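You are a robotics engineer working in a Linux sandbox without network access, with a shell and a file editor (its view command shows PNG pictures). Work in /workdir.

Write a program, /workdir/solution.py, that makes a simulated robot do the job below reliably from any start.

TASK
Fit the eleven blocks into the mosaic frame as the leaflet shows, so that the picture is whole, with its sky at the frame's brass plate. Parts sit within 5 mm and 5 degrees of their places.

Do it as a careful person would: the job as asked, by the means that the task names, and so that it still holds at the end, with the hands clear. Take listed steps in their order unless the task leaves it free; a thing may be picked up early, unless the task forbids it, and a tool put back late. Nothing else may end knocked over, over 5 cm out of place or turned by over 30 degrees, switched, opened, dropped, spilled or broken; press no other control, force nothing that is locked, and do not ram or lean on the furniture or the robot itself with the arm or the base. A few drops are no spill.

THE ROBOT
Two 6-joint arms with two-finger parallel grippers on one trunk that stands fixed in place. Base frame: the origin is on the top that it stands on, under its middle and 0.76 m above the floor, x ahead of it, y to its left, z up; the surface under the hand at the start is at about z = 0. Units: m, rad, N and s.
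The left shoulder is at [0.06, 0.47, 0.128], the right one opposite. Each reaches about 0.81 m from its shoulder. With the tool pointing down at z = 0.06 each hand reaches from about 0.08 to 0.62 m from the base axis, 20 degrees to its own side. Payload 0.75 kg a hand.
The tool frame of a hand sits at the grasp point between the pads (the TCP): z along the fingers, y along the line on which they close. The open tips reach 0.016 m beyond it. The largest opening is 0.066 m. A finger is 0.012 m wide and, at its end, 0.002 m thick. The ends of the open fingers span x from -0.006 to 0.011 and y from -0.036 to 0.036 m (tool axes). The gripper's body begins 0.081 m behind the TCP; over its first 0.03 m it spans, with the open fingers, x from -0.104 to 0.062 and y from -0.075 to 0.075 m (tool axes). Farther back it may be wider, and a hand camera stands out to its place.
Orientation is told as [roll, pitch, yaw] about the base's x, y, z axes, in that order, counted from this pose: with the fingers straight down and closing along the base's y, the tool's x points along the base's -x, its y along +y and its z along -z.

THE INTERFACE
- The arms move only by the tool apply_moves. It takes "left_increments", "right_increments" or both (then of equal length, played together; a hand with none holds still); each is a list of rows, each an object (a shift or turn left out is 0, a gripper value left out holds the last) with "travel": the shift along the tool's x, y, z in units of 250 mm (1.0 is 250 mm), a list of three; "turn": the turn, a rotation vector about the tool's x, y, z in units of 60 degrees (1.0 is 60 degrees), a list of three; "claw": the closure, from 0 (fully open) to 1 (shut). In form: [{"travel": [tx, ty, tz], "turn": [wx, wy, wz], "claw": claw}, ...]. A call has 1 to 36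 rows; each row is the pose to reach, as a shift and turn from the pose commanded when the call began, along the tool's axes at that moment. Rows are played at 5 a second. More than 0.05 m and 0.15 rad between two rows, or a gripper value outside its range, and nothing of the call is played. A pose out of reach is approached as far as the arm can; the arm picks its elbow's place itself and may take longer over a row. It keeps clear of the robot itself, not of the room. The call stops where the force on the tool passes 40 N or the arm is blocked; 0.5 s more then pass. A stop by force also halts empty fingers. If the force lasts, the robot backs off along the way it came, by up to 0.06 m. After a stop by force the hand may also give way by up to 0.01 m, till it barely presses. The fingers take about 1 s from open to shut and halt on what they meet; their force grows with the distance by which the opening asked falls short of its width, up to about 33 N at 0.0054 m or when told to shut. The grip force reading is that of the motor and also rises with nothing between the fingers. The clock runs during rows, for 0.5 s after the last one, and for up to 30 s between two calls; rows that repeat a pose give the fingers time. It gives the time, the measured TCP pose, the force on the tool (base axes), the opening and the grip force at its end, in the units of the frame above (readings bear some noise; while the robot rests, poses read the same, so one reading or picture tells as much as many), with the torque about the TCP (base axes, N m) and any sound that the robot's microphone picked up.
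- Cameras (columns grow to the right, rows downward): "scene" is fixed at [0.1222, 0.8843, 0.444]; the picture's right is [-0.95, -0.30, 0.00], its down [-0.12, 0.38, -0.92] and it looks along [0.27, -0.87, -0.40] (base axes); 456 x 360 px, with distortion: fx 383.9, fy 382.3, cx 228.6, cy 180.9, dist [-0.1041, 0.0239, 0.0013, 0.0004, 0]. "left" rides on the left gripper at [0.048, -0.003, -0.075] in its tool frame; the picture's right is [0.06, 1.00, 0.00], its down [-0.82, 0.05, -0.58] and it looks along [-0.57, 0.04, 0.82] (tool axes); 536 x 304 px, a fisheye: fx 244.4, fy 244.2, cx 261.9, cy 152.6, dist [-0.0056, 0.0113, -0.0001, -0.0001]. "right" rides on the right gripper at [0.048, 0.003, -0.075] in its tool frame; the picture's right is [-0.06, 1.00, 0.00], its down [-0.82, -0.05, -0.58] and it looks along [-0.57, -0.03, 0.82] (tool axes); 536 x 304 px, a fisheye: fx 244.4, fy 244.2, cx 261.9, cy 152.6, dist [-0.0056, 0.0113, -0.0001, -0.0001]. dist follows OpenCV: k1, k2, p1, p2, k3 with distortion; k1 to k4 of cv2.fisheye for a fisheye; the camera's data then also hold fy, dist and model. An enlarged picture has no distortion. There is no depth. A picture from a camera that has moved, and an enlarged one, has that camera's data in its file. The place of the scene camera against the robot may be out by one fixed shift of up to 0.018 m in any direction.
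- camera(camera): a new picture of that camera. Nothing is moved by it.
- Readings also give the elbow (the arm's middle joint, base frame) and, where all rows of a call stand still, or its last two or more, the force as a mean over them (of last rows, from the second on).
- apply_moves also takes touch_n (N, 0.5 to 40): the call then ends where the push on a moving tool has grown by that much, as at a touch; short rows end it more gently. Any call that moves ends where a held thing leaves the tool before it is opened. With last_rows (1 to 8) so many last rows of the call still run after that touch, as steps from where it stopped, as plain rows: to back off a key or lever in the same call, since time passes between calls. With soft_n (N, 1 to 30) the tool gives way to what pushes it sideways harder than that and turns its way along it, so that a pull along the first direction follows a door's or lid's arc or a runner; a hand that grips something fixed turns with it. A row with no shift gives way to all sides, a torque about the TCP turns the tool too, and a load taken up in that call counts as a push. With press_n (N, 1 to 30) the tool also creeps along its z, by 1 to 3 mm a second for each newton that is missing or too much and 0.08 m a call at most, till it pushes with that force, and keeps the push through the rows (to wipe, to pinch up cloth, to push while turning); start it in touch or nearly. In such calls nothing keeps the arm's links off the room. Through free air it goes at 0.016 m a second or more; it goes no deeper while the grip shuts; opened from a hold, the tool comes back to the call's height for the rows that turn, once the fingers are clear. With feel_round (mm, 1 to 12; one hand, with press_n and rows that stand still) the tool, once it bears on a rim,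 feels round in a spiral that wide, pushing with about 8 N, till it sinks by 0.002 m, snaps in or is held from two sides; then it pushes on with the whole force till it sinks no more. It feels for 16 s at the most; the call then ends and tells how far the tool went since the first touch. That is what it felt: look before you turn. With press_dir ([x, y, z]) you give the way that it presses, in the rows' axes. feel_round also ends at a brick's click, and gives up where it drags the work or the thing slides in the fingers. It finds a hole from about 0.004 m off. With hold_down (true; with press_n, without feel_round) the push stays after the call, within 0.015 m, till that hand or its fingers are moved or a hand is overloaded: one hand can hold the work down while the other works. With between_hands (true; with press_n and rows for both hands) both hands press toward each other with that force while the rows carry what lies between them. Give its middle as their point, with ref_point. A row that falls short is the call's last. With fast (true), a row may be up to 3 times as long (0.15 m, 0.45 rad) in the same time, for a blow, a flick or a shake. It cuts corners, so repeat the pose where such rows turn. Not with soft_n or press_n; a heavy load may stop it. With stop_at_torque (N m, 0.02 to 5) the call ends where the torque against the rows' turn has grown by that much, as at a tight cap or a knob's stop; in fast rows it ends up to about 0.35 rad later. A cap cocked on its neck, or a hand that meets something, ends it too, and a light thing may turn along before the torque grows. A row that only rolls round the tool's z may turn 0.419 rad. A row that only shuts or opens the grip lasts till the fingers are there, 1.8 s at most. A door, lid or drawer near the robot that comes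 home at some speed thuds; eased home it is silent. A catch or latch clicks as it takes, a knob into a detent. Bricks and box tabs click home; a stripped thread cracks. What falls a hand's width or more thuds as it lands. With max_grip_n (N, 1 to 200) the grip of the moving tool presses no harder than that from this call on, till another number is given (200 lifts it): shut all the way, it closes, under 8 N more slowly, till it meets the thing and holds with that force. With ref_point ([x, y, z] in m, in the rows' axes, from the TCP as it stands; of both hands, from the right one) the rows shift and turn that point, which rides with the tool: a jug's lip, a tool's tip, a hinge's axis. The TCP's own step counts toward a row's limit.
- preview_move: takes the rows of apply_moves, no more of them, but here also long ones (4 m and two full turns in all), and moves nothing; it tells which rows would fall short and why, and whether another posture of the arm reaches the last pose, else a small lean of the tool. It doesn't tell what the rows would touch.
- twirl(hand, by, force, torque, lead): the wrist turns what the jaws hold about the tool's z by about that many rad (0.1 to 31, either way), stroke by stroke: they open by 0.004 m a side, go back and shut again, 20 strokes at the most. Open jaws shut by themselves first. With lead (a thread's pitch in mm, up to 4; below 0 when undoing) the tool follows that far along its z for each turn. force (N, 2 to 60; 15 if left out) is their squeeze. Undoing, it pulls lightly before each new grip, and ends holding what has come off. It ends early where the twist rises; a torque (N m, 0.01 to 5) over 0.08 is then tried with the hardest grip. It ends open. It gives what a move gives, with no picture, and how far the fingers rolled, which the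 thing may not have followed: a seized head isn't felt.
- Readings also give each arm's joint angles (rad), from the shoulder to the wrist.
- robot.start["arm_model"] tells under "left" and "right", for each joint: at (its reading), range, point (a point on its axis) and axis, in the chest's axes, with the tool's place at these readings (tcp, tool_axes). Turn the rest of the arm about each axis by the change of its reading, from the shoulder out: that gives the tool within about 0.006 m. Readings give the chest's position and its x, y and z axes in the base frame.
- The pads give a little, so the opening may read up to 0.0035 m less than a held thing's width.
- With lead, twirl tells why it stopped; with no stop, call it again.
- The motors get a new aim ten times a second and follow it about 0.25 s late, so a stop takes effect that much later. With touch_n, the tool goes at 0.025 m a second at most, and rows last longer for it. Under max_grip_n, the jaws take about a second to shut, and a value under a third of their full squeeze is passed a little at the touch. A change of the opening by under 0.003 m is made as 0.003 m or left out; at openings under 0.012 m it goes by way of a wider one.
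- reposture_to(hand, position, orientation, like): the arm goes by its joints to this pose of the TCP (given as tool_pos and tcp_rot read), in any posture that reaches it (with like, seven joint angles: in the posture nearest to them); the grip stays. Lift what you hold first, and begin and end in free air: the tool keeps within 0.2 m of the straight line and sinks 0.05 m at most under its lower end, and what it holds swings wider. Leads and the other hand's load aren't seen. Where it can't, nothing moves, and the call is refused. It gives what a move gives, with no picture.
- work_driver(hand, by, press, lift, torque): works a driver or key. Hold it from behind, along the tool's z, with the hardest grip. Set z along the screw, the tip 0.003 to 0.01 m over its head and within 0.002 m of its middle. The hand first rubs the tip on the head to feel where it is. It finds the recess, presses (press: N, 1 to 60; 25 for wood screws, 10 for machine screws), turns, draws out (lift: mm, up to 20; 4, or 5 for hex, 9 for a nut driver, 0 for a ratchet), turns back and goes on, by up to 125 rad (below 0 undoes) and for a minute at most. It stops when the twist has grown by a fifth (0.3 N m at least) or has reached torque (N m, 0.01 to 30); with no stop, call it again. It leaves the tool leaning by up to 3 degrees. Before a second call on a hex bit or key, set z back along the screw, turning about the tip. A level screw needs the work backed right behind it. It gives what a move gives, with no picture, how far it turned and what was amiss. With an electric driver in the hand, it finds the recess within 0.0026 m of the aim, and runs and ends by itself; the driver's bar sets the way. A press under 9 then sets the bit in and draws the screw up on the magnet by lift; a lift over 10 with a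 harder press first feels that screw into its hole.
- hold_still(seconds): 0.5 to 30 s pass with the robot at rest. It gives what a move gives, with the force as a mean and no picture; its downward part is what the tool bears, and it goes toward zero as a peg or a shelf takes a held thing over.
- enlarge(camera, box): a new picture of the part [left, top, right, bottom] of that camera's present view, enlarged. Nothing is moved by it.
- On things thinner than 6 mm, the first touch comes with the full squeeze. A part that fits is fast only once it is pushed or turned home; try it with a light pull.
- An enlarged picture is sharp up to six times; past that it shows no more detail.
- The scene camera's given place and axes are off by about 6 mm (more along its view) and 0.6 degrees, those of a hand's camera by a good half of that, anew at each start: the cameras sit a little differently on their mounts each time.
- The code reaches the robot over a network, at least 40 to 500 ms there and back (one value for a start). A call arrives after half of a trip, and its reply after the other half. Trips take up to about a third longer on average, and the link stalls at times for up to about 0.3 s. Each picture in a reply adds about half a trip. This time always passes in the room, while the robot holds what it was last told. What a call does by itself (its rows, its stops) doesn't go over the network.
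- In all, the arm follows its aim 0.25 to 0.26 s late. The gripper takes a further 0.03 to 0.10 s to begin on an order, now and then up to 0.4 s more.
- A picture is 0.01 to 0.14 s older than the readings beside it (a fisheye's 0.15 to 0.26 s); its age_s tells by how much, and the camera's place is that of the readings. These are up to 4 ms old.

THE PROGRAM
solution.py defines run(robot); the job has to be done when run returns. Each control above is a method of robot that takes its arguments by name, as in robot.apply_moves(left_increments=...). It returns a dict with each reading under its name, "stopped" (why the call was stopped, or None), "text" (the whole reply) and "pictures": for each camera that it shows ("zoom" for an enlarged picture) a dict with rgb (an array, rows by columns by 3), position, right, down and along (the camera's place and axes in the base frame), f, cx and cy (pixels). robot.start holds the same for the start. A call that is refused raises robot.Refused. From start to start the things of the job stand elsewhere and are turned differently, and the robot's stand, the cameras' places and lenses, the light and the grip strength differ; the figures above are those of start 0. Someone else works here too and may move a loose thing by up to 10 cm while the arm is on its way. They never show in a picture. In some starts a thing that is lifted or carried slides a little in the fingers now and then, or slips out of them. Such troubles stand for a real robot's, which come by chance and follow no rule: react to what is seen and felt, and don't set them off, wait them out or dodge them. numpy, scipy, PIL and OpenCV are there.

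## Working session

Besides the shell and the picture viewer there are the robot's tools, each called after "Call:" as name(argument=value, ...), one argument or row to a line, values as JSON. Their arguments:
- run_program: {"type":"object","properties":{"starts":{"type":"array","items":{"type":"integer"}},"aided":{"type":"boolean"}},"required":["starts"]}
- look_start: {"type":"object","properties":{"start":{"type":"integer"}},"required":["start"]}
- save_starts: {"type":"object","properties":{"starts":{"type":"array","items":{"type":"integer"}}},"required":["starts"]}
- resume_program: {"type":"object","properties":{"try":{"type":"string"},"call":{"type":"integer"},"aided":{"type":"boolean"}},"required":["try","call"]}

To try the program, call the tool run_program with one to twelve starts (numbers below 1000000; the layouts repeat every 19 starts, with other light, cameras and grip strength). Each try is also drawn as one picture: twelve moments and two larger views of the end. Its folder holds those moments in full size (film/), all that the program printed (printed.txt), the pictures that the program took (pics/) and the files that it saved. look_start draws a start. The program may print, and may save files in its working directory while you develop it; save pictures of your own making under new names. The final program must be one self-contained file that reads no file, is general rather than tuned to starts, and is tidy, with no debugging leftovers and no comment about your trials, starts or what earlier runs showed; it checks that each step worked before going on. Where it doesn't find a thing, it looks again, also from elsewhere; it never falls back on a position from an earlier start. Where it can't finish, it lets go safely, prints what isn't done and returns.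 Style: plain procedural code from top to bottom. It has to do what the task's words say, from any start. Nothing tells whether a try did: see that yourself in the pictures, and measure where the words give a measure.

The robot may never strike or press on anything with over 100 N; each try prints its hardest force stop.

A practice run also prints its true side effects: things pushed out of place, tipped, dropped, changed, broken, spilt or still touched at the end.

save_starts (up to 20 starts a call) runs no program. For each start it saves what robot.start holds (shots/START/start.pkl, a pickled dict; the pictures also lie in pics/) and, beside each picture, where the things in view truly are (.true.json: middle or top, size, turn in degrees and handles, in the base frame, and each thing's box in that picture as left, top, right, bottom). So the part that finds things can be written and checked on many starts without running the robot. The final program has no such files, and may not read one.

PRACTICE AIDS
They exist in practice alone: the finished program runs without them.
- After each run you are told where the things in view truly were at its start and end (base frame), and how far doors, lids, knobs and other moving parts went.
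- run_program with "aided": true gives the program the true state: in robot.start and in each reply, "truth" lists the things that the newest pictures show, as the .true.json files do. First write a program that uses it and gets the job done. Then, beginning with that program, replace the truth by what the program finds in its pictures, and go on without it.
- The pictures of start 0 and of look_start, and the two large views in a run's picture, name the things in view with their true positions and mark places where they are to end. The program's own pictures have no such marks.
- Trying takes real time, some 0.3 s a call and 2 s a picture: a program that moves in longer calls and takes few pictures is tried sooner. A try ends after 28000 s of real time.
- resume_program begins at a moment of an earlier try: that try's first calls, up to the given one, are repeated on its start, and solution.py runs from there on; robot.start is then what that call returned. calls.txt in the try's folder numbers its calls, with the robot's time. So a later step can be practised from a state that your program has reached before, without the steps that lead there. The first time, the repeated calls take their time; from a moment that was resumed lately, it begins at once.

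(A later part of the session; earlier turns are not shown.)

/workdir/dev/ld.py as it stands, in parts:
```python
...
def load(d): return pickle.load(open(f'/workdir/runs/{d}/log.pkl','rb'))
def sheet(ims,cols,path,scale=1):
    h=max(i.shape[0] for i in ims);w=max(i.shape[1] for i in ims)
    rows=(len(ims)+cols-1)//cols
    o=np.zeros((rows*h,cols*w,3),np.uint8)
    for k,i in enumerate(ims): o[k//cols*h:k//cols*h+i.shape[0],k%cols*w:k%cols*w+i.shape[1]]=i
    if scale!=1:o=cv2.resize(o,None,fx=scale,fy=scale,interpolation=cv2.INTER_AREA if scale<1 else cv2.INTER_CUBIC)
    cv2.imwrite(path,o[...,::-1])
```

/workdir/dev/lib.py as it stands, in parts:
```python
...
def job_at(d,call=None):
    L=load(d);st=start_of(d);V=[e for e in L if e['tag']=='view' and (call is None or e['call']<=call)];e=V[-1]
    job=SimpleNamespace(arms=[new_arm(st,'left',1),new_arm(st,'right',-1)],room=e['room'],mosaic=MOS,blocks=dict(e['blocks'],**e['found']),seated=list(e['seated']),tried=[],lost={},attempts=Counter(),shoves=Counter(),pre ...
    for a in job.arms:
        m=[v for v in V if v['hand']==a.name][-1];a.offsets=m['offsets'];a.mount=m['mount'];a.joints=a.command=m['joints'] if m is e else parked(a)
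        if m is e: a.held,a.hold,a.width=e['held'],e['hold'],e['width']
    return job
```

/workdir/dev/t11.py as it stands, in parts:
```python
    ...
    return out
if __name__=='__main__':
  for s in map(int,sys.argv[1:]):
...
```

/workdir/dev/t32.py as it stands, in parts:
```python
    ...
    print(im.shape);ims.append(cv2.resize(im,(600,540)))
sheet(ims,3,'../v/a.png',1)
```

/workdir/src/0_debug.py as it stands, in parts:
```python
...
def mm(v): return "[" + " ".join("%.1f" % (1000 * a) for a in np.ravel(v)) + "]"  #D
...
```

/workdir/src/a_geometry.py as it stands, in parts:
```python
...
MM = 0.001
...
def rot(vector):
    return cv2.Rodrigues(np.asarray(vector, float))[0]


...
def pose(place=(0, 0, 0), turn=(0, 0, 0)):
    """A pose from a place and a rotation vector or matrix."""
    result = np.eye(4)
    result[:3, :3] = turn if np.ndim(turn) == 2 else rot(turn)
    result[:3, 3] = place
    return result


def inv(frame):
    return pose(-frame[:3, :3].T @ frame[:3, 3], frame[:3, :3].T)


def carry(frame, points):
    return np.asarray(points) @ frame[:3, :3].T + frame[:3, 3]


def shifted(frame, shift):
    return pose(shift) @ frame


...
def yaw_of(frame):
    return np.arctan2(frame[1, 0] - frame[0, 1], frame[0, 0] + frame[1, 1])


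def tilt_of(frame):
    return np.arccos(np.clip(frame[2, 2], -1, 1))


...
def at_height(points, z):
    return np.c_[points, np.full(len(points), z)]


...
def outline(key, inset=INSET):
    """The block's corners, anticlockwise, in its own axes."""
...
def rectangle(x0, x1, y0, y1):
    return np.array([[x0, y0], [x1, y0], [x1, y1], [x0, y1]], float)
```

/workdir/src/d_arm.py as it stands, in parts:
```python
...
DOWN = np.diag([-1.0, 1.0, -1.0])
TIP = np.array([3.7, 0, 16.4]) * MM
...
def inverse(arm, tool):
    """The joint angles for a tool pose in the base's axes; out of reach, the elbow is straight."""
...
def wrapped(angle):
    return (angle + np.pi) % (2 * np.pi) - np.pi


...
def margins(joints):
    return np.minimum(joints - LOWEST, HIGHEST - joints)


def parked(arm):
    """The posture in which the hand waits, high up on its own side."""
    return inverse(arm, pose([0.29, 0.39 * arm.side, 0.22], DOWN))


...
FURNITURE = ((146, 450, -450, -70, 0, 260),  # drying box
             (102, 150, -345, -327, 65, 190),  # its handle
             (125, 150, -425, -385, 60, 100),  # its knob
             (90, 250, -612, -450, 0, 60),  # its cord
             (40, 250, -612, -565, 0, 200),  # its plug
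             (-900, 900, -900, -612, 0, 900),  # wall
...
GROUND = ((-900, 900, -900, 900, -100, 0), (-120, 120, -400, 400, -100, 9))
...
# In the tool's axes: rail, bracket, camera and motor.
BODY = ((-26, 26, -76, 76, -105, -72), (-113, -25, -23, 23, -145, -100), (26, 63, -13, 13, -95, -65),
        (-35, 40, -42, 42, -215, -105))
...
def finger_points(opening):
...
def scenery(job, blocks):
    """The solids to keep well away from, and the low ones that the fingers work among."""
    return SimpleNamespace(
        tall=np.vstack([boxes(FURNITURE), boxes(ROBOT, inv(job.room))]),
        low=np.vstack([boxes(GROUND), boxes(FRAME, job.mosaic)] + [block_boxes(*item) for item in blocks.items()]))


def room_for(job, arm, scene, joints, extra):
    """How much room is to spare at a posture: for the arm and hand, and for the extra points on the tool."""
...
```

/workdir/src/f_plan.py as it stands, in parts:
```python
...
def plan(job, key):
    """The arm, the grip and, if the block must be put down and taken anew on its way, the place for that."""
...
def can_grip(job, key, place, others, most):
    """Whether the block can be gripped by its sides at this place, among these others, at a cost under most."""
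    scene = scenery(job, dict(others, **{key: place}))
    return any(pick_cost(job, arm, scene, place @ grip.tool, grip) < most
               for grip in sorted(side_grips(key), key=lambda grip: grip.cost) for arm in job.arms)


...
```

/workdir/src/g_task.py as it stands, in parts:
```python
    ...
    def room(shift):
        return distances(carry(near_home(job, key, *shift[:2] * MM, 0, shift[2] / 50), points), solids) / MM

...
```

View /workdir/v/a.png

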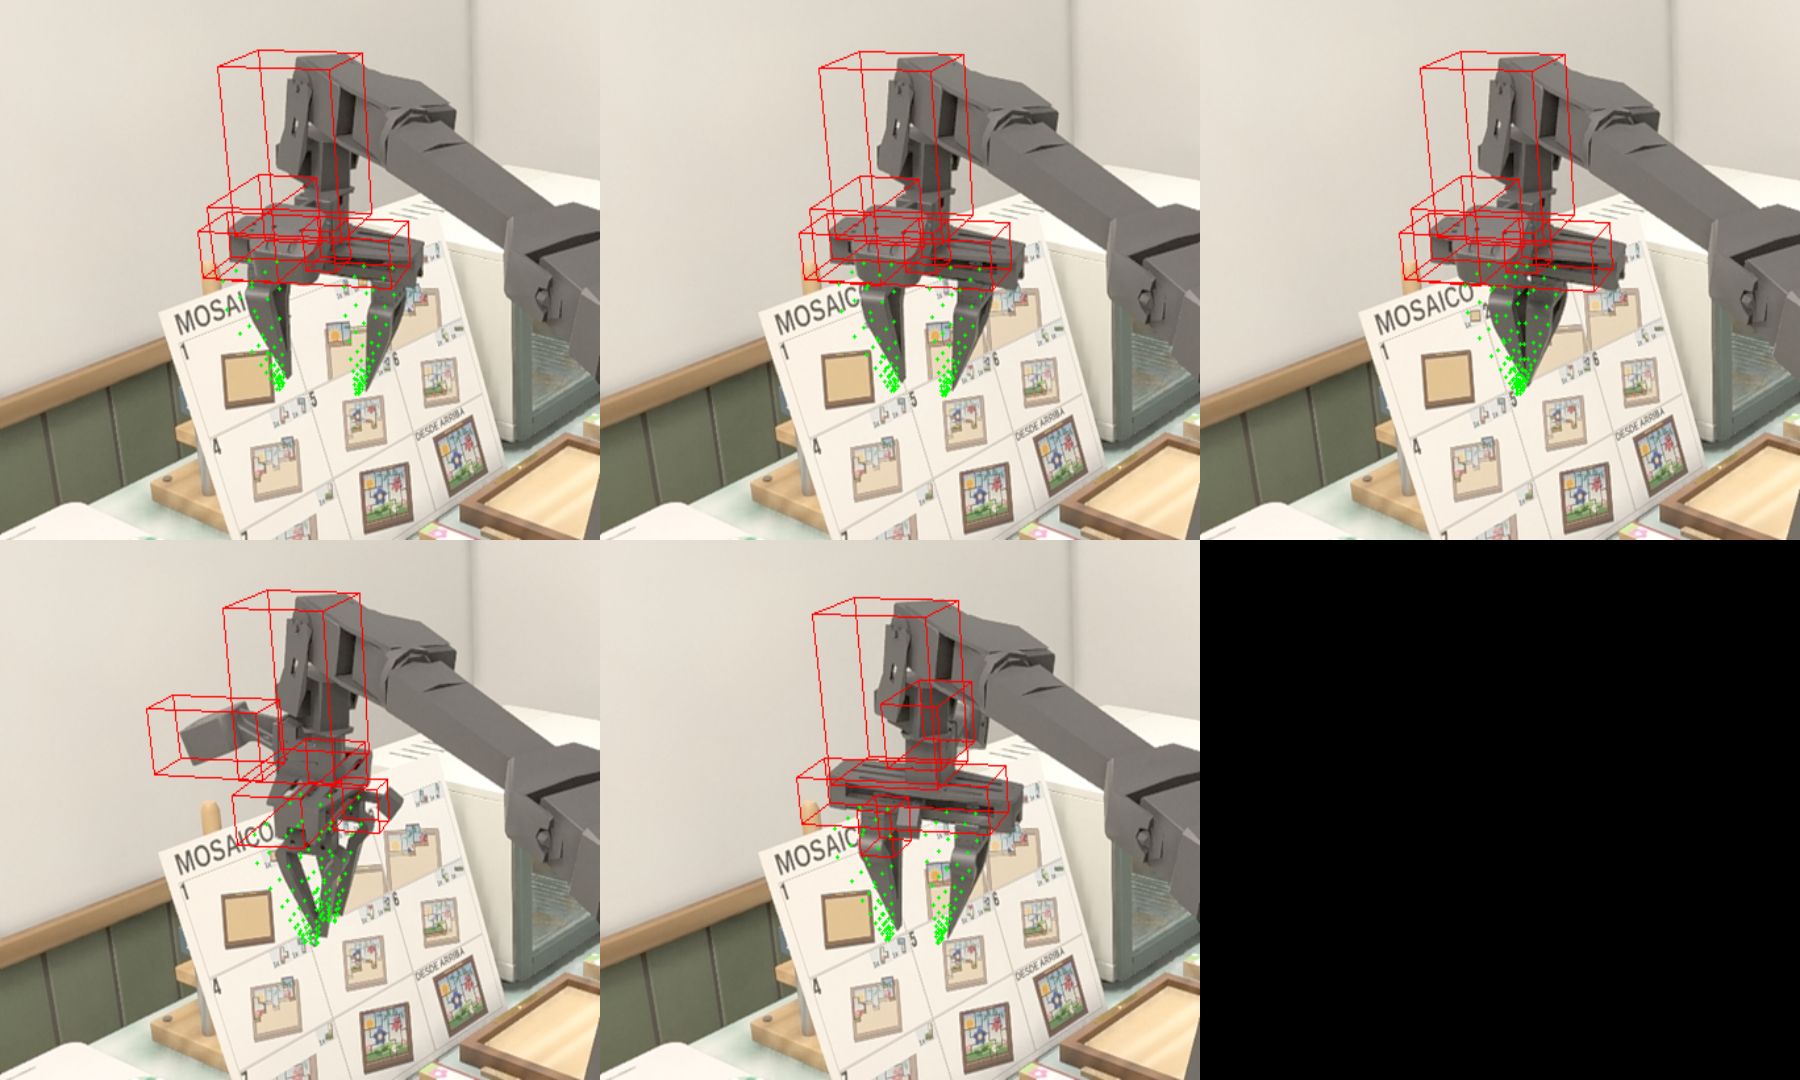

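```bash
cd /workdir && cat src/a_geometry.py && sed -n 1,75p src/b_models.py | cut -c1-170 && ls runs | tail -30 && cat dev/t30.py
```

```text
"""Fit the eleven blocks of the mosaic into its frame.

Poses are 4 x 4 matrices in metres. The room's axes lie on the table under the
frame's middle, x away from the robot and z up. The mosaic's axes have the same
origin, x to the picture's right (east) and y toward its sky (north). A block's
axes are the mosaic's, moved to the middle of the block's top face.
"""
from collections import Counter
from types import SimpleNamespace

import cv2
import numpy as np
from scipy.optimize import minimize
from scipy.spatial.transform import Rotation

# ---------------------------------------------------------------- the mosaic

TILING = np.array([list(row) for row in (
    "SShmckk",
    "SShmcck",
    "TNNmPPk",
    "TTNZPPB",
    "TNNZZPB",
    "LLLLZBB")])
# In the order of the leaflet's steps.
NAMES = {"S": "square", "h": "short", "m": "middling", "c": "corner", "T": "tee", "k": "hook",
         "P": "thick", "N": "notched", "Z": "zigzag", "L": "long", "B": "boot"}
MM = 0.001
CELL = 28 * MM
INSET = 0.5 * MM
THICK = 20 * MM
BOARD_Z = 9 * MM
FLOOR_Z = 21 * MM
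RIM_Z = 30.6 * MM
SEAT_Z = FLOOR_Z + THICK


def rot(vector):
    return cv2.Rodrigues(np.asarray(vector, float))[0]


def rotvec(matrix):
    return Rotation.from_matrix(matrix[:3, :3]).as_rotvec()


def pose(place=(0, 0, 0), turn=(0, 0, 0)):
    """A pose from a place and a rotation vector or matrix."""
    result = np.eye(4)
    result[:3, :3] = turn if np.ndim(turn) == 2 else rot(turn)
    result[:3, 3] = place
    return result


def inv(frame):
    return pose(-frame[:3, :3].T @ frame[:3, 3], frame[:3, :3].T)


def carry(frame, points):
    return np.asarray(points) @ frame[:3, :3].T + frame[:3, 3]


def shifted(frame, shift):
    return pose(shift) @ frame


def nudged(frame, step):
    """The pose after a shift and a turn about its own origin, both along the outer axes."""
    return pose(frame[:3, 3] + step[:3], rot(step[3:]) @ frame[:3, :3])


def gap(start, end):
    """The step that nudges one pose onto another."""
    return np.r_[end[:3, 3] - start[:3, 3], rotvec(end[:3, :3] @ start[:3, :3].T)]


def yaw_of(frame):
    return np.arctan2(frame[1, 0] - frame[0, 1], frame[0, 0] + frame[1, 1])


def tilt_of(frame):
    return np.arccos(np.clip(frame[2, 2], -1, 1))


def levelled(frame, z=None):
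    return pose([*frame[:2, 3], frame[2, 3] if z is None else z], [0, 0, yaw_of(frame)])


def at_height(points, z):
    return np.c_[points, np.full(len(points), z)]


def home(key):
    """The block's place in the mosaic's axes."""
    rows, columns = np.nonzero(TILING == key)
    return pose([((columns.min() + columns.max()) / 2 - 3) * CELL,
                 (2.5 - (rows.min() + rows.max()) / 2) * CELL, SEAT_Z])


def cells(key):
    """The middles of the block's cells in its own axes."""
    rows, columns = np.nonzero(TILING == key)
    return np.c_[columns - 3, 2.5 - rows] * CELL - home(key)[:2, 3]


def outline(key, inset=INSET):
    """The block's corners, anticlockwise, in its own axes."""
    filled, following = np.pad(TILING == key, 1), {}
    for r, c in zip(*np.nonzero(filled)):
        for beside, start, end in (((r - 1, c), (c, r - 1), (c - 1, r - 1)), ((r + 1, c), (c - 1, r), (c, r)),
                                   ((r, c - 1), (c - 1, r - 1), (c - 1, r)), ((r, c + 1), (c, r), (c, r - 1))):
            if not filled[beside]:
                following[start] = end
    path = [min(following)]
    while following[path[-1]] != path[0]:
        path.append(following[path[-1]])
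    path = (np.array(path) - [3.5, 3]) * [1, -1]
    before, after = path - np.roll(path, 1, 0), np.roll(path, -1, 0) - path
    inward = (before + after)[:, ::-1] * [-1, 1]
    return (path * CELL + inset * inward - home(key)[:2, 3])[(before * after).sum(1) == 0]


def walk(polygon, step):
    """Evenly spaced points round a polygon, and its direction at each."""
    sides = np.roll(polygon, -1, 0) - polygon
    lengths = np.linalg.norm(sides, axis=1)
    ends = np.r_[0, np.cumsum(lengths)]
    along = np.arange(step / 2, ends[-1], step)
    side = np.searchsorted(ends, along) - 1
    ways = sides[side] / lengths[side, None]
    return polygon[side] + ways * (along - ends[side])[:, None], ways


def middle_spots(key):
    """The middles of the block's cells and the spots halfway between them, the nearest to its middle first."""
    spots = np.array([(a + b) / 2 for i, a in enumerate(cells(key)) for b in cells(key)[i:]
                      if np.linalg.norm(a - b) < 1.1 * CELL])
    return spots[np.argsort(np.linalg.norm(spots - cells(key).mean(0), axis=1))]


def tipped(way, angle):
    """The turn that dips a level direction, given as x and y, by this angle."""
    return rot(angle * np.array([-way[1], way[0], 0]) / np.hypot(*way[:2]))


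def standing_sides(key):
    """The outward directions, as x and y, of the sides on which the block can stand."""
    hull = outline(key)[cv2.convexHull(np.float32(outline(key) / MM), returnPoints=False)[:, 0]]
    sides = np.roll(hull, -1, 0) - hull
    feet = ((cells(key).mean(0) - hull) * sides).sum(1) / (sides ** 2).sum(1)
    return [np.array([y, -x]) / np.hypot(x, y) for x, y in sides[abs(feet - 0.5) < 0.55]]


def attitudes(key):
    """The turns after which the block can rest on the table with its print aside or down."""
    return [tipped(way, np.pi / 2) for way in standing_sides(key)] + [tipped([1, 0], np.pi)]


def rectangle(x0, x1, y0, y1):
    return np.array([[x0, y0], [x1, y0], [x1, y1], [x0, y1]], float)


# ---------------------------------------------------------------- what things look like

WOOD, SIDE, CLOTH = (205, 165, 110), (110, 82, 48), (150, 172, 160)
FLOOR, RIM, WALL, BRASS = (195, 155, 100), (105, 68, 50), (70, 42, 22), (160, 120, 30)
PRINT, BORDER, FOOT, PLATE = range(4)
RASTER = 6  # pixels per millimetre


def disc(x, y, radius):
    angles = np.linspace(0, 2 * np.pi, 72, endpoint=False)
    return np.c_[x + radius * np.cos(angles), y + radius * np.sin(angles)]


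def strip(x0, y0, x1, y1, half, pointed=False):
    """A bar between two points, or a leaf if it is pointed."""
    t = np.linspace(0, 1, 21)[:, None]
    way = np.array([x1 - x0, y1 - y0])
    side = half * np.array([way[1], -way[0]]) / np.hypot(*way)
    if pointed:
        side = side * np.sin(np.pi * (0.0001 + 0.9998 * t) ** 0.84)
    spine = [x0, y0] + t * way
    return np.vstack([spine + side, (spine - side)[::-1]])


def hill(level, swell, crest, period):
    x = np.linspace(0, 196, 99)
    return np.vstack([np.c_[x, level - swell * np.cos(2 * np.pi * (x - crest) / period)], [[196, 168], [0, 168]]])


def flower(x, y, spread, petal, eye, count, colour, eye_colour):
    petals = [(disc(x + spread * np.sin(a), y - spread * np.cos(a), petal), colour)
              for a in np.arange(count) * 2 * np.pi / count]
    return petals + [(disc(x, y, spread), colour), (disc(x, y, eye), eye_colour)]


def picture_shapes():
    """The leaflet's picture as coloured polygons, in millimetres from its top left corner."""
    yellow, orange, white, pink, dark = (240, 205, 50), (230, 145, 25), (238, 235, 225), (225, 110, 160), (35, 90, 42)
    shapes = [(hill(117.6, 0, 0, 1), (180, 205, 228)), (hill(120.96, 5.87, 97.9, 151.1), (140, 180, 85)),
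              (hill(144.43, 4.21, 27.7, 108.6), (75, 145, 65))]
    shapes += [(strip(29.38, 38.57, 29.38 + 31.72 * np.cos(a), 38.57 + 31.72 * np.sin(a), 3.09, True), yellow)
               for a in np.arange(12) * np.pi / 6] + [(disc(29.38, 38.57, 14.74), orange)]
    branch = (84.3, 17.45, 121.41, 26.86, 160.55, 28.54, 196, 16.94)
    shapes += [(strip(*branch[i:i + 4], 1.2), (105, 70, 40)) for i in (0, 2, 4)]
    shapes += [(strip(*leaf, 5.57, True), (45, 120, 50)) for leaf in (
        (86.02, 17.69, 60.91, 15.43), (107.71, 23.61, 89.69, 41.5), (123.63, 26.87, 114.58, 2.74),
        (156.84, 28.45, 143.97, 6.48), (176.41, 23.65, 182.94, 48.14))]
    for i, (x, y) in enumerate((
            (151.81, 50.21), (160.43, 39.39), (142.22, 43.35), (164.59, 52.47), (170.02, 69.84), (145.03, 68.22),
            (136.58, 59.26), (154.8, 62.22), (131.1, 71.28), (158.67, 73.42), (146.29, 81.18))):
        shapes += [(disc(x, y, 6.5), (140, 25, 45) if i in (0, 1, 10) else (205, 30, 35)),
                   (disc(x - 2.13, y - 2.17, 1.47), (240, 160, 145))]
    shapes += [(strip(70.54, 92, 74.53, 126.18, 1.5), dark), (strip(74.53, 126.18, 68.59, 168, 1.5), dark),
               (strip(71.37, 151.04, 37.51, 131.56, 8.6, True), dark),
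               (strip(72.7, 142.71, 108.11, 126.34, 8.6, True), dark)]
    shapes += flower(70.56, 89.03, 18.26, 11.76, 8.94, 5, (45, 70, 165), yellow)
    shapes += flower(19.62, 117.73, 7.36, 4.73, 3.64, 5, pink, white)
    shapes += flower(174.45, 127.71, 7.36, 4.73, 3.64, 5, pink, white)
    shapes += flower(133.19, 141.11, 8.52, 5.58, 4.14, 6, white, orange)
    return shapes + [(rectangle(*band), (150, 35, 45)) for band in (
        (-5, 5.75, -5, 175), (190.4, 200, -5, 175), (-5, 200, -5, 5.75), (-5, 200, 162.35, 175))]


def paint(shapes):
    v = np.arange(168 * RASTER) / RASTER
    sky = np.stack([np.interp(v, [0, 60, 118], c) for c in ((110, 180, 220), (160, 200, 222), (210, 220, 210))], -1)
    image = np.repeat(sky[:, None], 196 * RASTER, 1).astype(np.uint8)
    for polygon, colour in shapes:
        cv2.fillPoly(image, [np.int32(polygon * RASTER * 16)], colour, cv2.LINE_8, 4)
    return image.astype(np.float32)


def printed(image, points):
    """The picture's colour at points in the mosaic's axes."""
    u, v = points[..., 0] / MM + 98, 84 - points[..., 1] / MM
034_start191
035_start123
035_start126
035_start137
035_start139
036_start123
036_start126
036_start137
037_start123
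037_start140
037_start141
038_start209
038_start210
038_start211
038_start212
038_start216
038_start222
038_start223
038_start224
038_start229
038_start248
039_start228
039_start247
040_start228
040_start247
041_start228
041_start266
041_start285
042_start228
043_start228
from lib import *
job=job_at('037_start141',251)
L=load('037_start141')
for e in L:
    if e['tag']=='view' and e['call']<=251 and 'T' in e['found']: job.blocks['T']=e['found']['T']
print(np.degrees(tilt_of(job.blocks['T'])))
t=time.time();print(plan(job,'T') is not None,time.time()-t)
```

```bash
cd /workdir && for s in 210 229 212 216 222 223 224; do echo == $s; grep -n "found\|plan\|stroke\|SETBACK" runs/038_start$s/say.txt | head -18 | cut -c1-170 | grep -v "found [ScTkNZLB]"; done
```

```text
== 210
12:25 57s found h 0.91 off [0.7 -3.4 1.2] yaw -0.8 tilt 0.0/0
15:25 57s found P 0.88 off [0.2 -4.3 1.1] yaw -0.3 tilt 0.0/0
17:35 79s found m 0.81 off [1.3 -3.2 0.5] yaw 0.6 tilt 33.0/33
24:43 108s stroke m right cost 1.73 spot [-6.0 14.0 0.0] shift [-10.1 -0.1 2.7 -50.7 44.1 2.7] axis [ 0.6  -0.22 -0.77] x [ 0.72 -0.26  0.64]
31:56 148s SETBACK the middling block is not where it was
33:67 176s found m 0.83 off [1.7 -3.4 -0.6] yaw -0.7 tilt 89.0/90
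34:67 176s plan S right cost 2.5 at [0.0 0.0 -8.5] width 0.055 yaw 90 pitch 0 stage [-90.0 -360.0 29.0 0.0 0.0 1570.8]
49:92 231s plan S right cost 1.02 at [0.0 0.0 -6.5] width 0.055 yaw 0 pitch 28 stage None
90:126 272s plan h right cost 0.74 at [7.0 0.0 -7.5] width 0.055 yaw 0 pitch 15 stage None
132:161 312s SETBACK the middling block can be neither gripped nor drawn
== 229
12:27 61s found h 0.88 off [-2.6 -0.9 0.1] yaw -0.4 tilt 0.0/0
15:27 61s found P 0.87 off [-3.5 -2.3 0.3] yaw -0.4 tilt 0.0/0
17:37 88s found m 0.83 off [-3.1 -0.0 0.2] yaw 0.7 tilt 33.3/33
24:45 116s stroke m right cost 1.54 spot [-6.0 14.0 0.0] shift [-10.0 -0.1 1.7 -53.2 -41.7 1.7] axis [ 0.6  -0.22 -0.77] x [ 0.72 -0.26  0.64]
26:48 135s SETBACK the middling block lies differently than was thought
27:49 137s stroke m right cost 1.44 spot [-6.0 14.0 0.0] shift [-10.0 -0.1 1.7 -50.8 43.9 1.7] axis [ 0.6  -0.22 -0.77] x [ 0.72 -0.26  0.64]
34:61 169s stroke m right cost 0.7 spot [4.0 -0.4 0.0] shift [-34.9 3.0 0.0] axis [ 0.41 -0.23 -0.88] x [ 0.76 -0.44  0.47]
41:72 190s stroke m right cost 0.24 spot [3.9 13.2 0.0] shift [-34.4 6.2 0.0] axis [ 0.  0. -1.] x [ 0.87 -0.5   0.  ]
48:83 209s plan S right cost 2.32 at [-0.0 -7.0 -5.8] width 0.055 yaw -90 pitch 38 stage None
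85:114 248s SETBACK out of the right arm's reach
== 212
12:25 56s found h 0.79 off [-5.3 4.3 -2.1] yaw 0.6 tilt 0.0/0
13:25 56s found m 0.87 off [-4.5 4.2 -2.3] yaw 0.5 tilt 0.0/0
16:25 56s found P 0.72 off [-1.4 5.5 -5.5] yaw -1.9 tilt 0.0/0
25:45 113s plan S right cost 2.66 at [0.0 0.0 -8.5] width 0.055 yaw 90 pitch 0 stage [-60.0 -300.0 29.0 -0.0 -0.0 -1570.8]
38:65 139s plan S right cost 1.21 at [0.0 0.0 -6.5] width 0.055 yaw 0 pitch 28 stage None
75:94 172s plan h right cost 0.86 at [-7.0 0.0 -6.5] width 0.055 yaw 0 pitch 28 stage None
117:132 224s plan m right cost 2.23 at [-0.0 -0.0 -8.5] width 0.027 yaw 90 pitch 0 stage [30.0 -240.0 29.0 0.0 0.0 3141.6]
134:160 270s plan m right cost 0.73 at [-0.0 -21.0 -7.5] width 0.027 yaw -90 pitch 15 stage None
177:196 314s plan c right cost 0.68 at [14.0 -14.0 -8.5] width 0.027 yaw 0 pitch 0 stage None
185:206 326s SETBACK no clear way for the right arm
== 216
14:33 74s found m 0.86 off [-2.1 2.5 -0.1] yaw 0.0 tilt 0.0/0
17:35 90s found h 0.89 off [0.2 4.0 2.4] yaw -0.1 tilt 13.4/14
18:35 90s found P 0.9 off [-0.7 3.3 1.5] yaw -0.0 tilt 0.0/0
26:50 129s stroke m right cost 1.0 spot [-4.0 -0.1 0.0] shift [-80.0 1.3 0.0] axis [ 0.63 -0.11 -0.77] x [ 0.75 -0.13  0.64]
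33:65 171s SETBACK the middling block is not where it was
35:81 224s found m 0.84 off [-0.6 2.9 0.8] yaw 93.4 tilt 89.3/90
36:81 224s plan S right cost 2.24 at [0.0 0.0 -8.5] width 0.055 yaw 90 pitch 0 stage [0.0 -300.0 29.0 0.0 0.0 3141.6]
48:100 268s plan S right cost 0.74 at [0.0 0.0 -6.5] width 0.055 yaw 0 pitch 28 stage None
87:135 325s plan h right cost 2.1 at [0.0 0.0 -8.5] width 0.027 yaw 90 pitch 0 stage [0.0 -300.0 29.0 0.0 0.0 1047.2]
100:157 364s plan h right cost 0.64 at [0.0 0.0 -7.5] width 0.055 yaw 0 pitch 15 stage None
140:190 411s SETBACK the middling block can be neither gripped nor drawn
== 222
13:33 71s found h 0.9 off [0.1 1.1 0.1] yaw 0.2 tilt 15.4/15
14:33 71s found m 0.93 off [1.2 0.0 -2.3] yaw 0.2 tilt 0.0/0
16:35 87s found P 0.92 off [0.1 1.2 -0.6] yaw -0.1 tilt 0.0/0
23:43 118s stroke m right cost 0.56 spot [3.4 -2.1 0.0] shift [-30.9 16.5 2.0] axis [ 0.34 -0.06 -0.94] x [ 0.93 -0.16  0.34]
30:55 145s stroke m right cost 0.26 spot [3.9 -0.8 0.0] shift [-34.7 4.9 0.0] axis [ 0.  0. -1.] x [ 0.87 -0.5   0.  ]
37:66 165s plan S right cost 1.46 at [0.0 0.0 -6.5] width 0.055 yaw 0 pitch 28 stage None
74:97 209s plan h right cost 2.39 at [0.0 -0.0 -7.5] width 0.055 yaw 180 pitch 15 stage [-30.0 -300.0 29.0 -0.0 -0.0 -1570.8]
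87:119 248s plan h right cost 0.82 at [7.0 0.0 -7.5] width 0.055 yaw 0 pitch 15 stage None
124:149 288s plan m right cost 2.11 at [-0.0 -28.0 -8.5] width 0.027 yaw -90 pitch 0 stage None
160:180 331s SETBACK out of the right arm's reach
== 223
12:25 58s found h 0.9 off [0.3 -3.6 -1.7] yaw 0.3 tilt 0.0/0
13:25 58s found m 0.85 off [1.9 -2.6 -1.8] yaw -1.6 tilt 0.1/5
16:25 58s found P 0.92 off [-0.8 -2.7 0.0] yaw 0.3 tilt 0.0/0
22:32 92s stroke m right cost 1.97 spot [-2.9 -25.2 0.0] shift [-49.1 24.8 2.0] axis [ 0.56 -0.32 -0.77] x [ 0.66 -0.38  0.64]
29:46 130s stroke m right cost 1.76 spot [-4.0 28.1 0.0] shift [-54.6 6.3 0.0] axis [ 0.61  0.35 -0.71] x [0.61 0.35 0.71]
36:61 174s stroke m right cost 1.63 spot [-4.0 28.1 0.0] shift [-54.6 6.7 2.0] axis [ 0.61  0.35 -0.71] x [0.61 0.35 0.71]
43:73 202s stroke m right cost 1.57 spot [-4.0 28.1 0.0] shift [-54.6 6.8 3.0] axis [ 0.61  0.35 -0.71] x [0.61 0.35 0.71]
51:86 233s stroke m right cost 1.6 spot [-3.7 29.6 0.0] shift [-47.3 28.0 2.0] axis [ 0.49  0.41 -0.77] x [0.59 0.49 0.64]
59:99 262s stroke m right cost 1.5 spot [-4.0 27.9 0.0] shift [-54.6 6.9 0.0] axis [ 0.61  0.35 -0.71] x [0.61 0.35 0.71]
66:111 291s plan S right cost 0.72 at [0.0 0.0 -6.5] width 0.055 yaw 0 pitch 28 stage None
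== 224
10:20 51s found h 0.85 off [-4.2 4.6 1.5] yaw 1.7 tilt 0.0/0
11:20 51s found m 0.92 off [-0.3 3.5 -3.3] yaw 0.4 tilt 0.0/0
14:22 64s found P 0.92 off [-2.0 3.1 1.2] yaw -0.0 tilt 0.1/0
20:27 84s stroke h right cost 1.86 spot [0.6 -10.0 0.0] shift [-54.8 5.0 -1.0] axis [ 0.61 -0.35 -0.71] x [ 0.61 -0.35  0.71]
27:41 122s stroke h right cost 1.05 spot [2.5 -10.8 0.0] shift [-28.7 20.0 1.0] axis [ 0.43 -0.36 -0.83] x [ 0.64 -0.53  0.56]
34:52 148s plan S right cost 0.55 at [0.0 0.0 -7.5] width 0.055 yaw 90 pitch -15 stage None
76:89 206s plan h right cost 2.04 at [0.0 0.0 -7.5] width 0.055 yaw 0 pitch -15 stage None
91:112 242s plan h right cost 0.28 at [0.0 -0.0 -8.5] width 0.055 yaw 180 pitch 0 stage None
130:145 294s plan m right cost 1.7 at [-0.0 -0.0 -8.5] width 0.027 yaw 90 pitch 0 stage None
172:180 346s plan c right cost 0.2 at [-7.0 0.0 -8.5] width 0.055 yaw 180 pitch 0 stage None
```

```bash
cd /workdir && sed -i 's/BODY = ((-26, 26, -76, 76, -105, -72)/BODY = ((-26, 26, -76, 76, -105, -79)/' src/d_arm.py && cd dev && cat > t33.py <<'E'
from lib import *
from scipy.optimize import differential_evolution
CASES={'L7':('038_start216',40,'m'),'L13':('038_start222',38,'m'),'L14':('038_start223',26,'m'),'L15':('038_start224',24,'h'),'L3':('038_start212',40,'P'),'L1':('038_start210',36,'m'),'L1b':('038_start229',38,'m')}
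def getjob(n):
    d,c,k=CASES[n];job=job_at(d,c)
    for e in load(d):
        if e['tag']=='view' and e['call']<=c:
            for kk,p in e['found'].items():
                if kk not in job.blocks: job.blocks[kk]=p
    for a in job.arms:a.joints=a.command=parked(a)
    return job,k
if __name__=='__main__':
  for n in CASES:
    job,k=getjob(n);p=job.blocks[k]
    print(n,k,mm(p[:3,3]),'yaw',round(np.degrees(yaw_of(p))),'tilt',round(np.degrees(tilt_of(p))),mm(carry(p,at_height(outline(k),0))))
    print('    others',{o:mm(q[:2,3]) for o,q in job.blocks.items() if o!=k and np.linalg.norm(q[:2,3]-p[:2,3])<.13})
    print('    can grip',can_grip(job,k,p,{},np.inf),'plan',plan(job,k) is not None)
  ims=[]
  for n in CASES:
    job,k=getjob(n);im=np.full((420,420,3),255,np.uint8)
    P=lambda q:np.int32(np.c_[-(q[:,1]/MM+30),200-q[:,0]/MM]*[1,1]*1.0+[0,0])
    for b in FURNITURE[:3]+GROUND[1:]+((-111,111,-125,125,0,0),):
        cv2.polylines(im,[P(rectangle(*b[:4])*MM)],True,(0,0,0),1)
    for o,q in job.blocks.items():
        cv2.polylines(im,[P(carry(q,at_height(outline(o),0)))],True,(255,0,0) if o==k else (0,0,255),1);cv2.putText(im,o,tuple(P(q[None,:3,3])[0]),0,.5,(0,0,0))
    cv2.putText(im,n,(5,20),0,.7,(0,0,0),2);ims.append(im)
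  sheet(ims,4,'../v/a.png',1)
E
python t33.py
```

```text
L7 m [114.9 -273.5 28.9] yaw 178 tilt 0 [126.9 -315.4 28.9 129.8 -232.4 28.9 102.8 -231.5 28.9 99.9 -314.5 28.9]
    others {'P': '[57.3 -181.7]'}
    can grip False plan False
L13 m [89.1 -276.0 26.7] yaw 4 tilt 0 [72.6 -235.6 26.7 78.7 -318.3 26.7 105.7 -316.4 26.7 99.6 -233.6 26.7]
    others {'P': '[58.1 -183.8]'}
    can grip False plan False
L14 m [123.9 -331.6 27.2] yaw -163 tilt 0 [149.2 -367.2 27.1 124.3 -288.0 27.2 98.6 -296.1 27.2 123.4 -375.3 27.1]
    others {}
    can grip False plan False
L15 h [112.8 -326.4 30.5] yaw -86 tilt 0 [139.4 -311.2 30.5 84.5 -314.7 30.5 86.3 -341.7 30.5 141.1 -338.1 30.5]
    others {'m': '[57.7 -266.5]'}
    can grip False plan False
L3 P [114.6 -172.5 23.5] yaw -180 tilt 0 [142.2 -213.9 23.6 142.1 -158.9 23.6 114.1 -159.0 23.5 114.0 -131.0 23.6 87.0 -131.1 23.5 87.2 -214.1 23.5]
    others {'m': '[53.5 -265.8]', 'c': '[116.9 -176.1]'}
    can grip True plan False
L1 m [135.7 -320.2 23.9] yaw 1 tilt 33 [123.9 -278.8 31.3 124.8 -361.8 31.1 147.5 -361.5 16.4 146.6 -278.5 16.6]
    others {'h': '[15.7 -365.4]', 'P': '[81.2 -212.3]'}
    can grip False plan False
L1b m [131.4 -317.0 23.6] yaw 1 tilt 33 [119.6 -275.6 31.1 120.6 -358.6 30.9 143.2 -358.3 16.1 142.2 -275.3 16.3]
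    others {'h': '[12.3 -362.9]', 'P': '[77.5 -210.3]'}
    can grip False plan False
```

View /workdir/v/a.png

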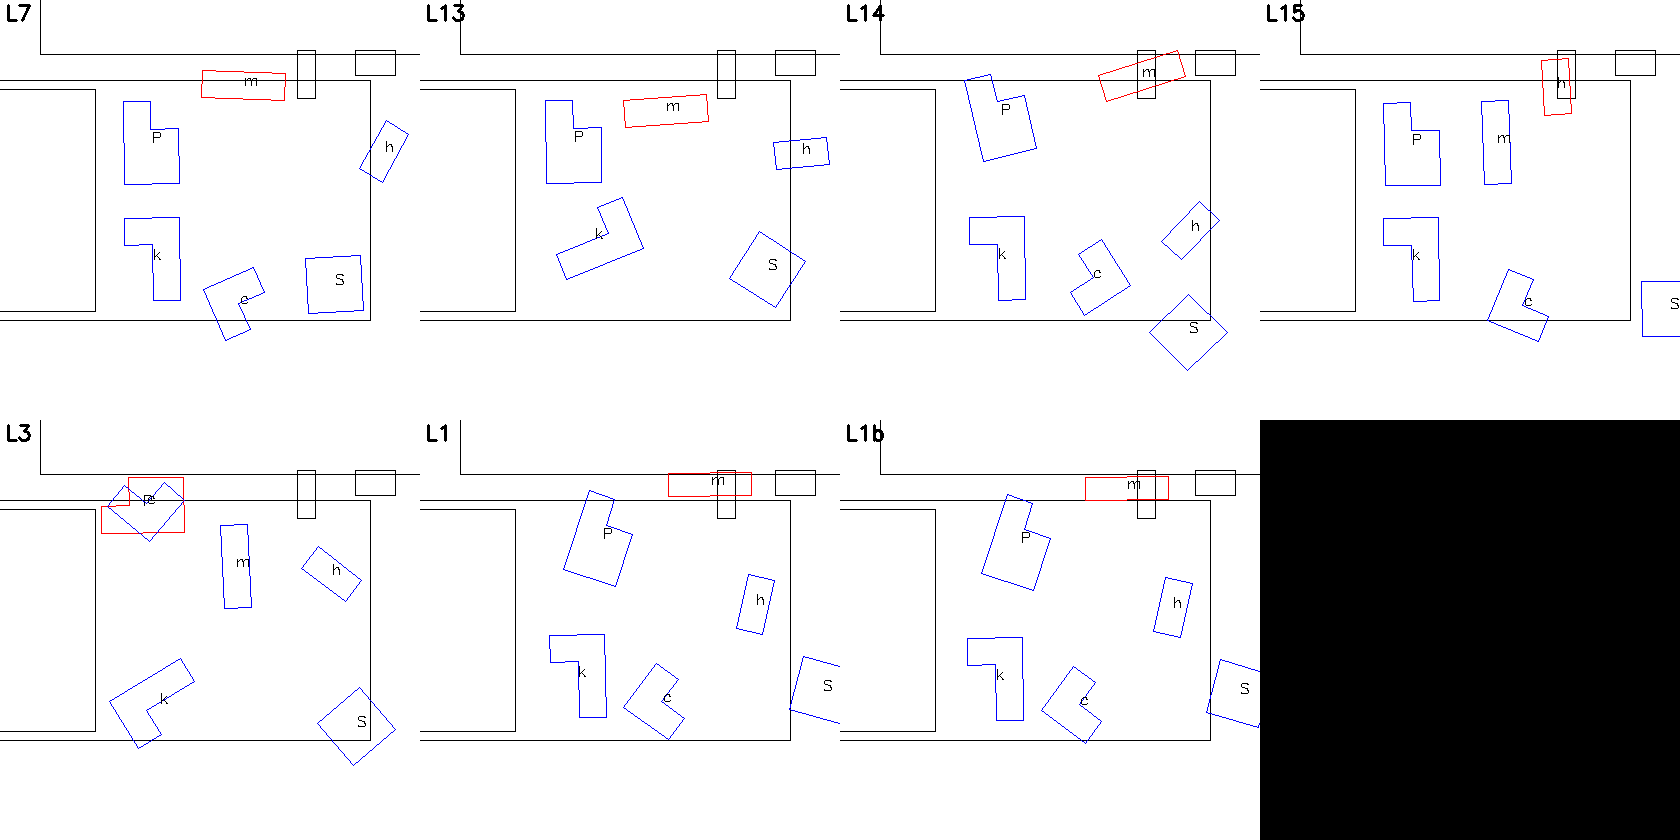

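```bash
cd /workdir/dev && cat > t34.py <<'E'
from t33 import *
V=np.arange(0,30,1.)*MM
FACE=np.vstack([np.c_[-0.005-0.36*V,0*V,-V],np.c_[0.005+0.22*V,0*V,-V]])   # finger's inner face about its tip
def skew(base,twist,roll,pitch,depth,spare):
    """base: frame with y = closing direction, origin on the top"""
    R=rot([0,0,twist])@rot([roll,0,0])@rot([0,pitch,0])@DOWN
    c=R[:,1];pts=FACE@R.T+[0,0,-depth];w=0.0135
    out=[]
    for side in (1,-1):
        s=(side*w-pts[:,1])/c[1];at=pts+s[:,None]*c
        m=at[:,2]<0
        if not m.any(): return None
        t=(side*s[m]).max()
        con=pts+side*t*c
        out.append((t,-con[:,2].min(),at[m][np.argmax(side*s[m])][0]))
    opening=out[0][0]+out[1][0]+2*spare
    tip=np.array([0,0,-depth])+c*(out[0][0]-out[1][0])/2
    return base@pose(tip,R)@pose(-TIP),opening,min(out[0][1],out[1][1]),(out[0][2],out[1][2])
def evaluate(job,k,scene,q,v,show=False):
    x,twist,roll,pitch,depth,spare=v
    base=pose(turn=[0,0,q*np.pi/2]);L=np.ptp(carry(inv(base),at_height(outline(k),0))[:,0])/2
    r=skew(base@pose([x*MM,0,0]),*np.radians([twist,roll,pitch]),depth*MM,spare*MM)
    if r is None: return 100
    g,opening,overlap,xs=r
    tool=job.blocks[k]@g;arm=job.arms[1]
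    bm=fm=jm=1
    for t in (tool,tool@pose([0,0,-.025]),tool@pose([0,0,-.05]),shifted(tool,[0,0,.02])):
        j=wrapped(inverse(arm,job.room@t)-arm.offsets)
        b,f=room_for(job,arm,scene,j,finger_points(opening));bm=min(bm,b);fm=min(fm,f);jm=min(jm,margins(j).min())
    end=L-max(abs(x*MM+a) for a in xs)
    ms=np.array([(bm+0.008)/0.010,fm/0.0028,overlap/0.006,(jm+.05)/0.12,end/0.005,(0.068-opening)/0.004])
    if show: print('  q',q,'x %.0f twist %.0f roll %.0f pitch %.0f depth %.1f spare %.1f'%tuple(v),'| open %.0f body %.1f finger %.1f overlap %.1f joint %.2f end %.1f'%(opening/MM,bm/MM+8,fm/MM,overlap/MM,jm,end/MM),'score %.2f'%ms.min(),j.round(2))
    return -min(ms.min(),1.3)+0.1*np.radians(np.hypot(twist,roll))
if __name__=='__main__':
  for n in sys.argv[2:]:
    job,k=getjob(n);scene=scenery(job,job.blocks);print(n)
    tw=float(sys.argv[1])
    for q in (1,3):
        res=differential_evolution(lambda v:evaluate(job,k,scene,q,v),[(-36,36),(-tw,tw),(-32,32),(-50,50),(4,18),(2,9)],seed=1,maxiter=45,popsize=12,polish=False)
        evaluate(job,k,scene,q,res.x,True)
E
(python t34.py 40 L7 L13 L14 L15 > /tmp/a.txt & python t34.py 0.1 L7 L13 L14 L15 > /tmp/b.txt; wait); cat /tmp/a.txt /tmp/b.txt
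```

```text
L7
  q 1 x 22 twist 37 roll 12 pitch -43 depth 8.0 spare 3.4 | open 53 body 9.4 finger 2.7 overlap 5.7 joint 0.43 end 4.9 score 0.94 [ 0.79  0.58  1.68 -1.    1.02  2.38]
  q 3 x -6 twist 35 roll -14 pitch 41 depth 8.3 spare 3.0 | open 51 body 8.8 finger 2.4 overlap 5.3 joint 0.41 end 21.7 score 0.85 [ 0.82  0.61  1.63 -0.95  1.02 -0.75]
L13
  q 1 x -8 twist 21 roll -6 pitch 40 depth 7.0 spare 4.6 | open 46 body 13.0 finger 4.2 overlap 7.8 joint 0.45 end 24.4 score 1.30 [ 0.79  0.66  1.52 -0.73  1.26 -0.84]
  q 3 x -12 twist 21 roll 7 pitch -39 depth 7.5 spare 7.2 | open 50 body 13.6 finger 3.9 overlap 8.2 joint 0.43 end 10.0 score 1.36 [ 0.81  0.67  1.48 -0.72  1.28  2.3 ]
L14
  q 1 x -12 twist 19 roll 13 pitch -49 depth 6.3 spare 3.5 | open 41 body 9.5 finger 2.8 overlap 5.7 joint 0.48 end 10.8 score 0.95 [ 0.62  0.51  1.84 -1.11  1.    2.45]
  q 3 x 18 twist 19 roll -14 pitch 41 depth 7.1 spare 3.4 | open 42 body 9.2 finger 3.1 overlap 5.6 joint 0.56 end 4.7 score 0.92 [ 0.59  0.46  1.85 -0.98  0.89 -0.81]
L15
  q 1 x -10 twist 0 roll 19 pitch -39 depth 8.6 spare 3.3 | open 38 body 10.8 finger 3.0 overlap 6.4 joint 0.08 end 5.9 score 1.07 [-0.1   0.23  2.19  1.46  0.38 -1.35]
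  q 3 x 10 twist -3 roll -21 pitch 39 depth 7.8 spare 3.7 | open 38 body 9.0 finger 2.8 overlap 5.3 joint 0.07 end 4.7 score 0.88 [-0.1   0.22  2.23  1.61  0.37  1.71]
L7
  q 1 x 18 twist -0 roll 26 pitch 0 depth 10.0 spare 2.1 | open 35 body 4.9 finger 1.4 overlap 2.9 joint 0.17 end 18.8 score 0.48 [ 0.56  0.37  1.86 -0.54  0.52  2.51]
  q 3 x -23 twist -0 roll -26 pitch -1 depth 9.9 spare 2.1 | open 35 body 4.8 finger 1.4 overlap 2.9 joint 0.16 end 13.1 score 0.48 [ 0.56  0.37  1.86 -0.53  0.52 -0.64]
L13
  q 1 x 31 twist 0 roll -15 pitch 18 depth 8.4 spare 3.0 | open 35 body 10.3 finger 2.9 overlap 6.1 joint 0.53 end 5.7 score 1.02 [ 0.74  0.6   1.48 -0.46  1.12 -0.65]
  q 3 x -29 twist 0 roll 15 pitch -16 depth 8.6 spare 3.0 | open 35 body 10.5 finger 2.8 overlap 6.1 joint 0.51 end 7.3 score 1.01 [ 0.7   0.55  1.54 -0.43  1.06  2.45]
L14
  q 1 x -29 twist 0 roll 21 pitch -41 depth 6.2 spare 2.1 | open 34 body 6.8 finger 1.9 overlap 4.0 joint 0.31 end 3.8 score 0.67 [ 0.64  0.54  1.73 -0.91  1.09  2.62]
  q 3 x 28 twist 0 roll -21 pitch 40 depth 6.2 spare 2.1 | open 35 body 6.6 finger 1.8 overlap 3.9 joint 0.58 end 3.4 score 0.65 [ 0.64  0.55  1.73 -0.91  1.07 -0.51]
L15
  q 1 x -17 twist 0 roll -17 pitch -41 depth 8.6 spare 4.2 | open 39 body 23.0 finger 3.6 overlap 7.2 joint 0.09 end 6.4 score 1.19 [ 0.31  0.21  2.22 -1.45  0.39  1.47]
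  q 3 x 16 twist -0 roll 17 pitch 41 depth 8.6 spare 4.5 | open 39 body 12.5 finger 3.4 overlap 7.4 joint 0.09 end 7.3 score 1.19 [ 0.31  0.21  2.25 -1.56  0.39 -1.56]
```

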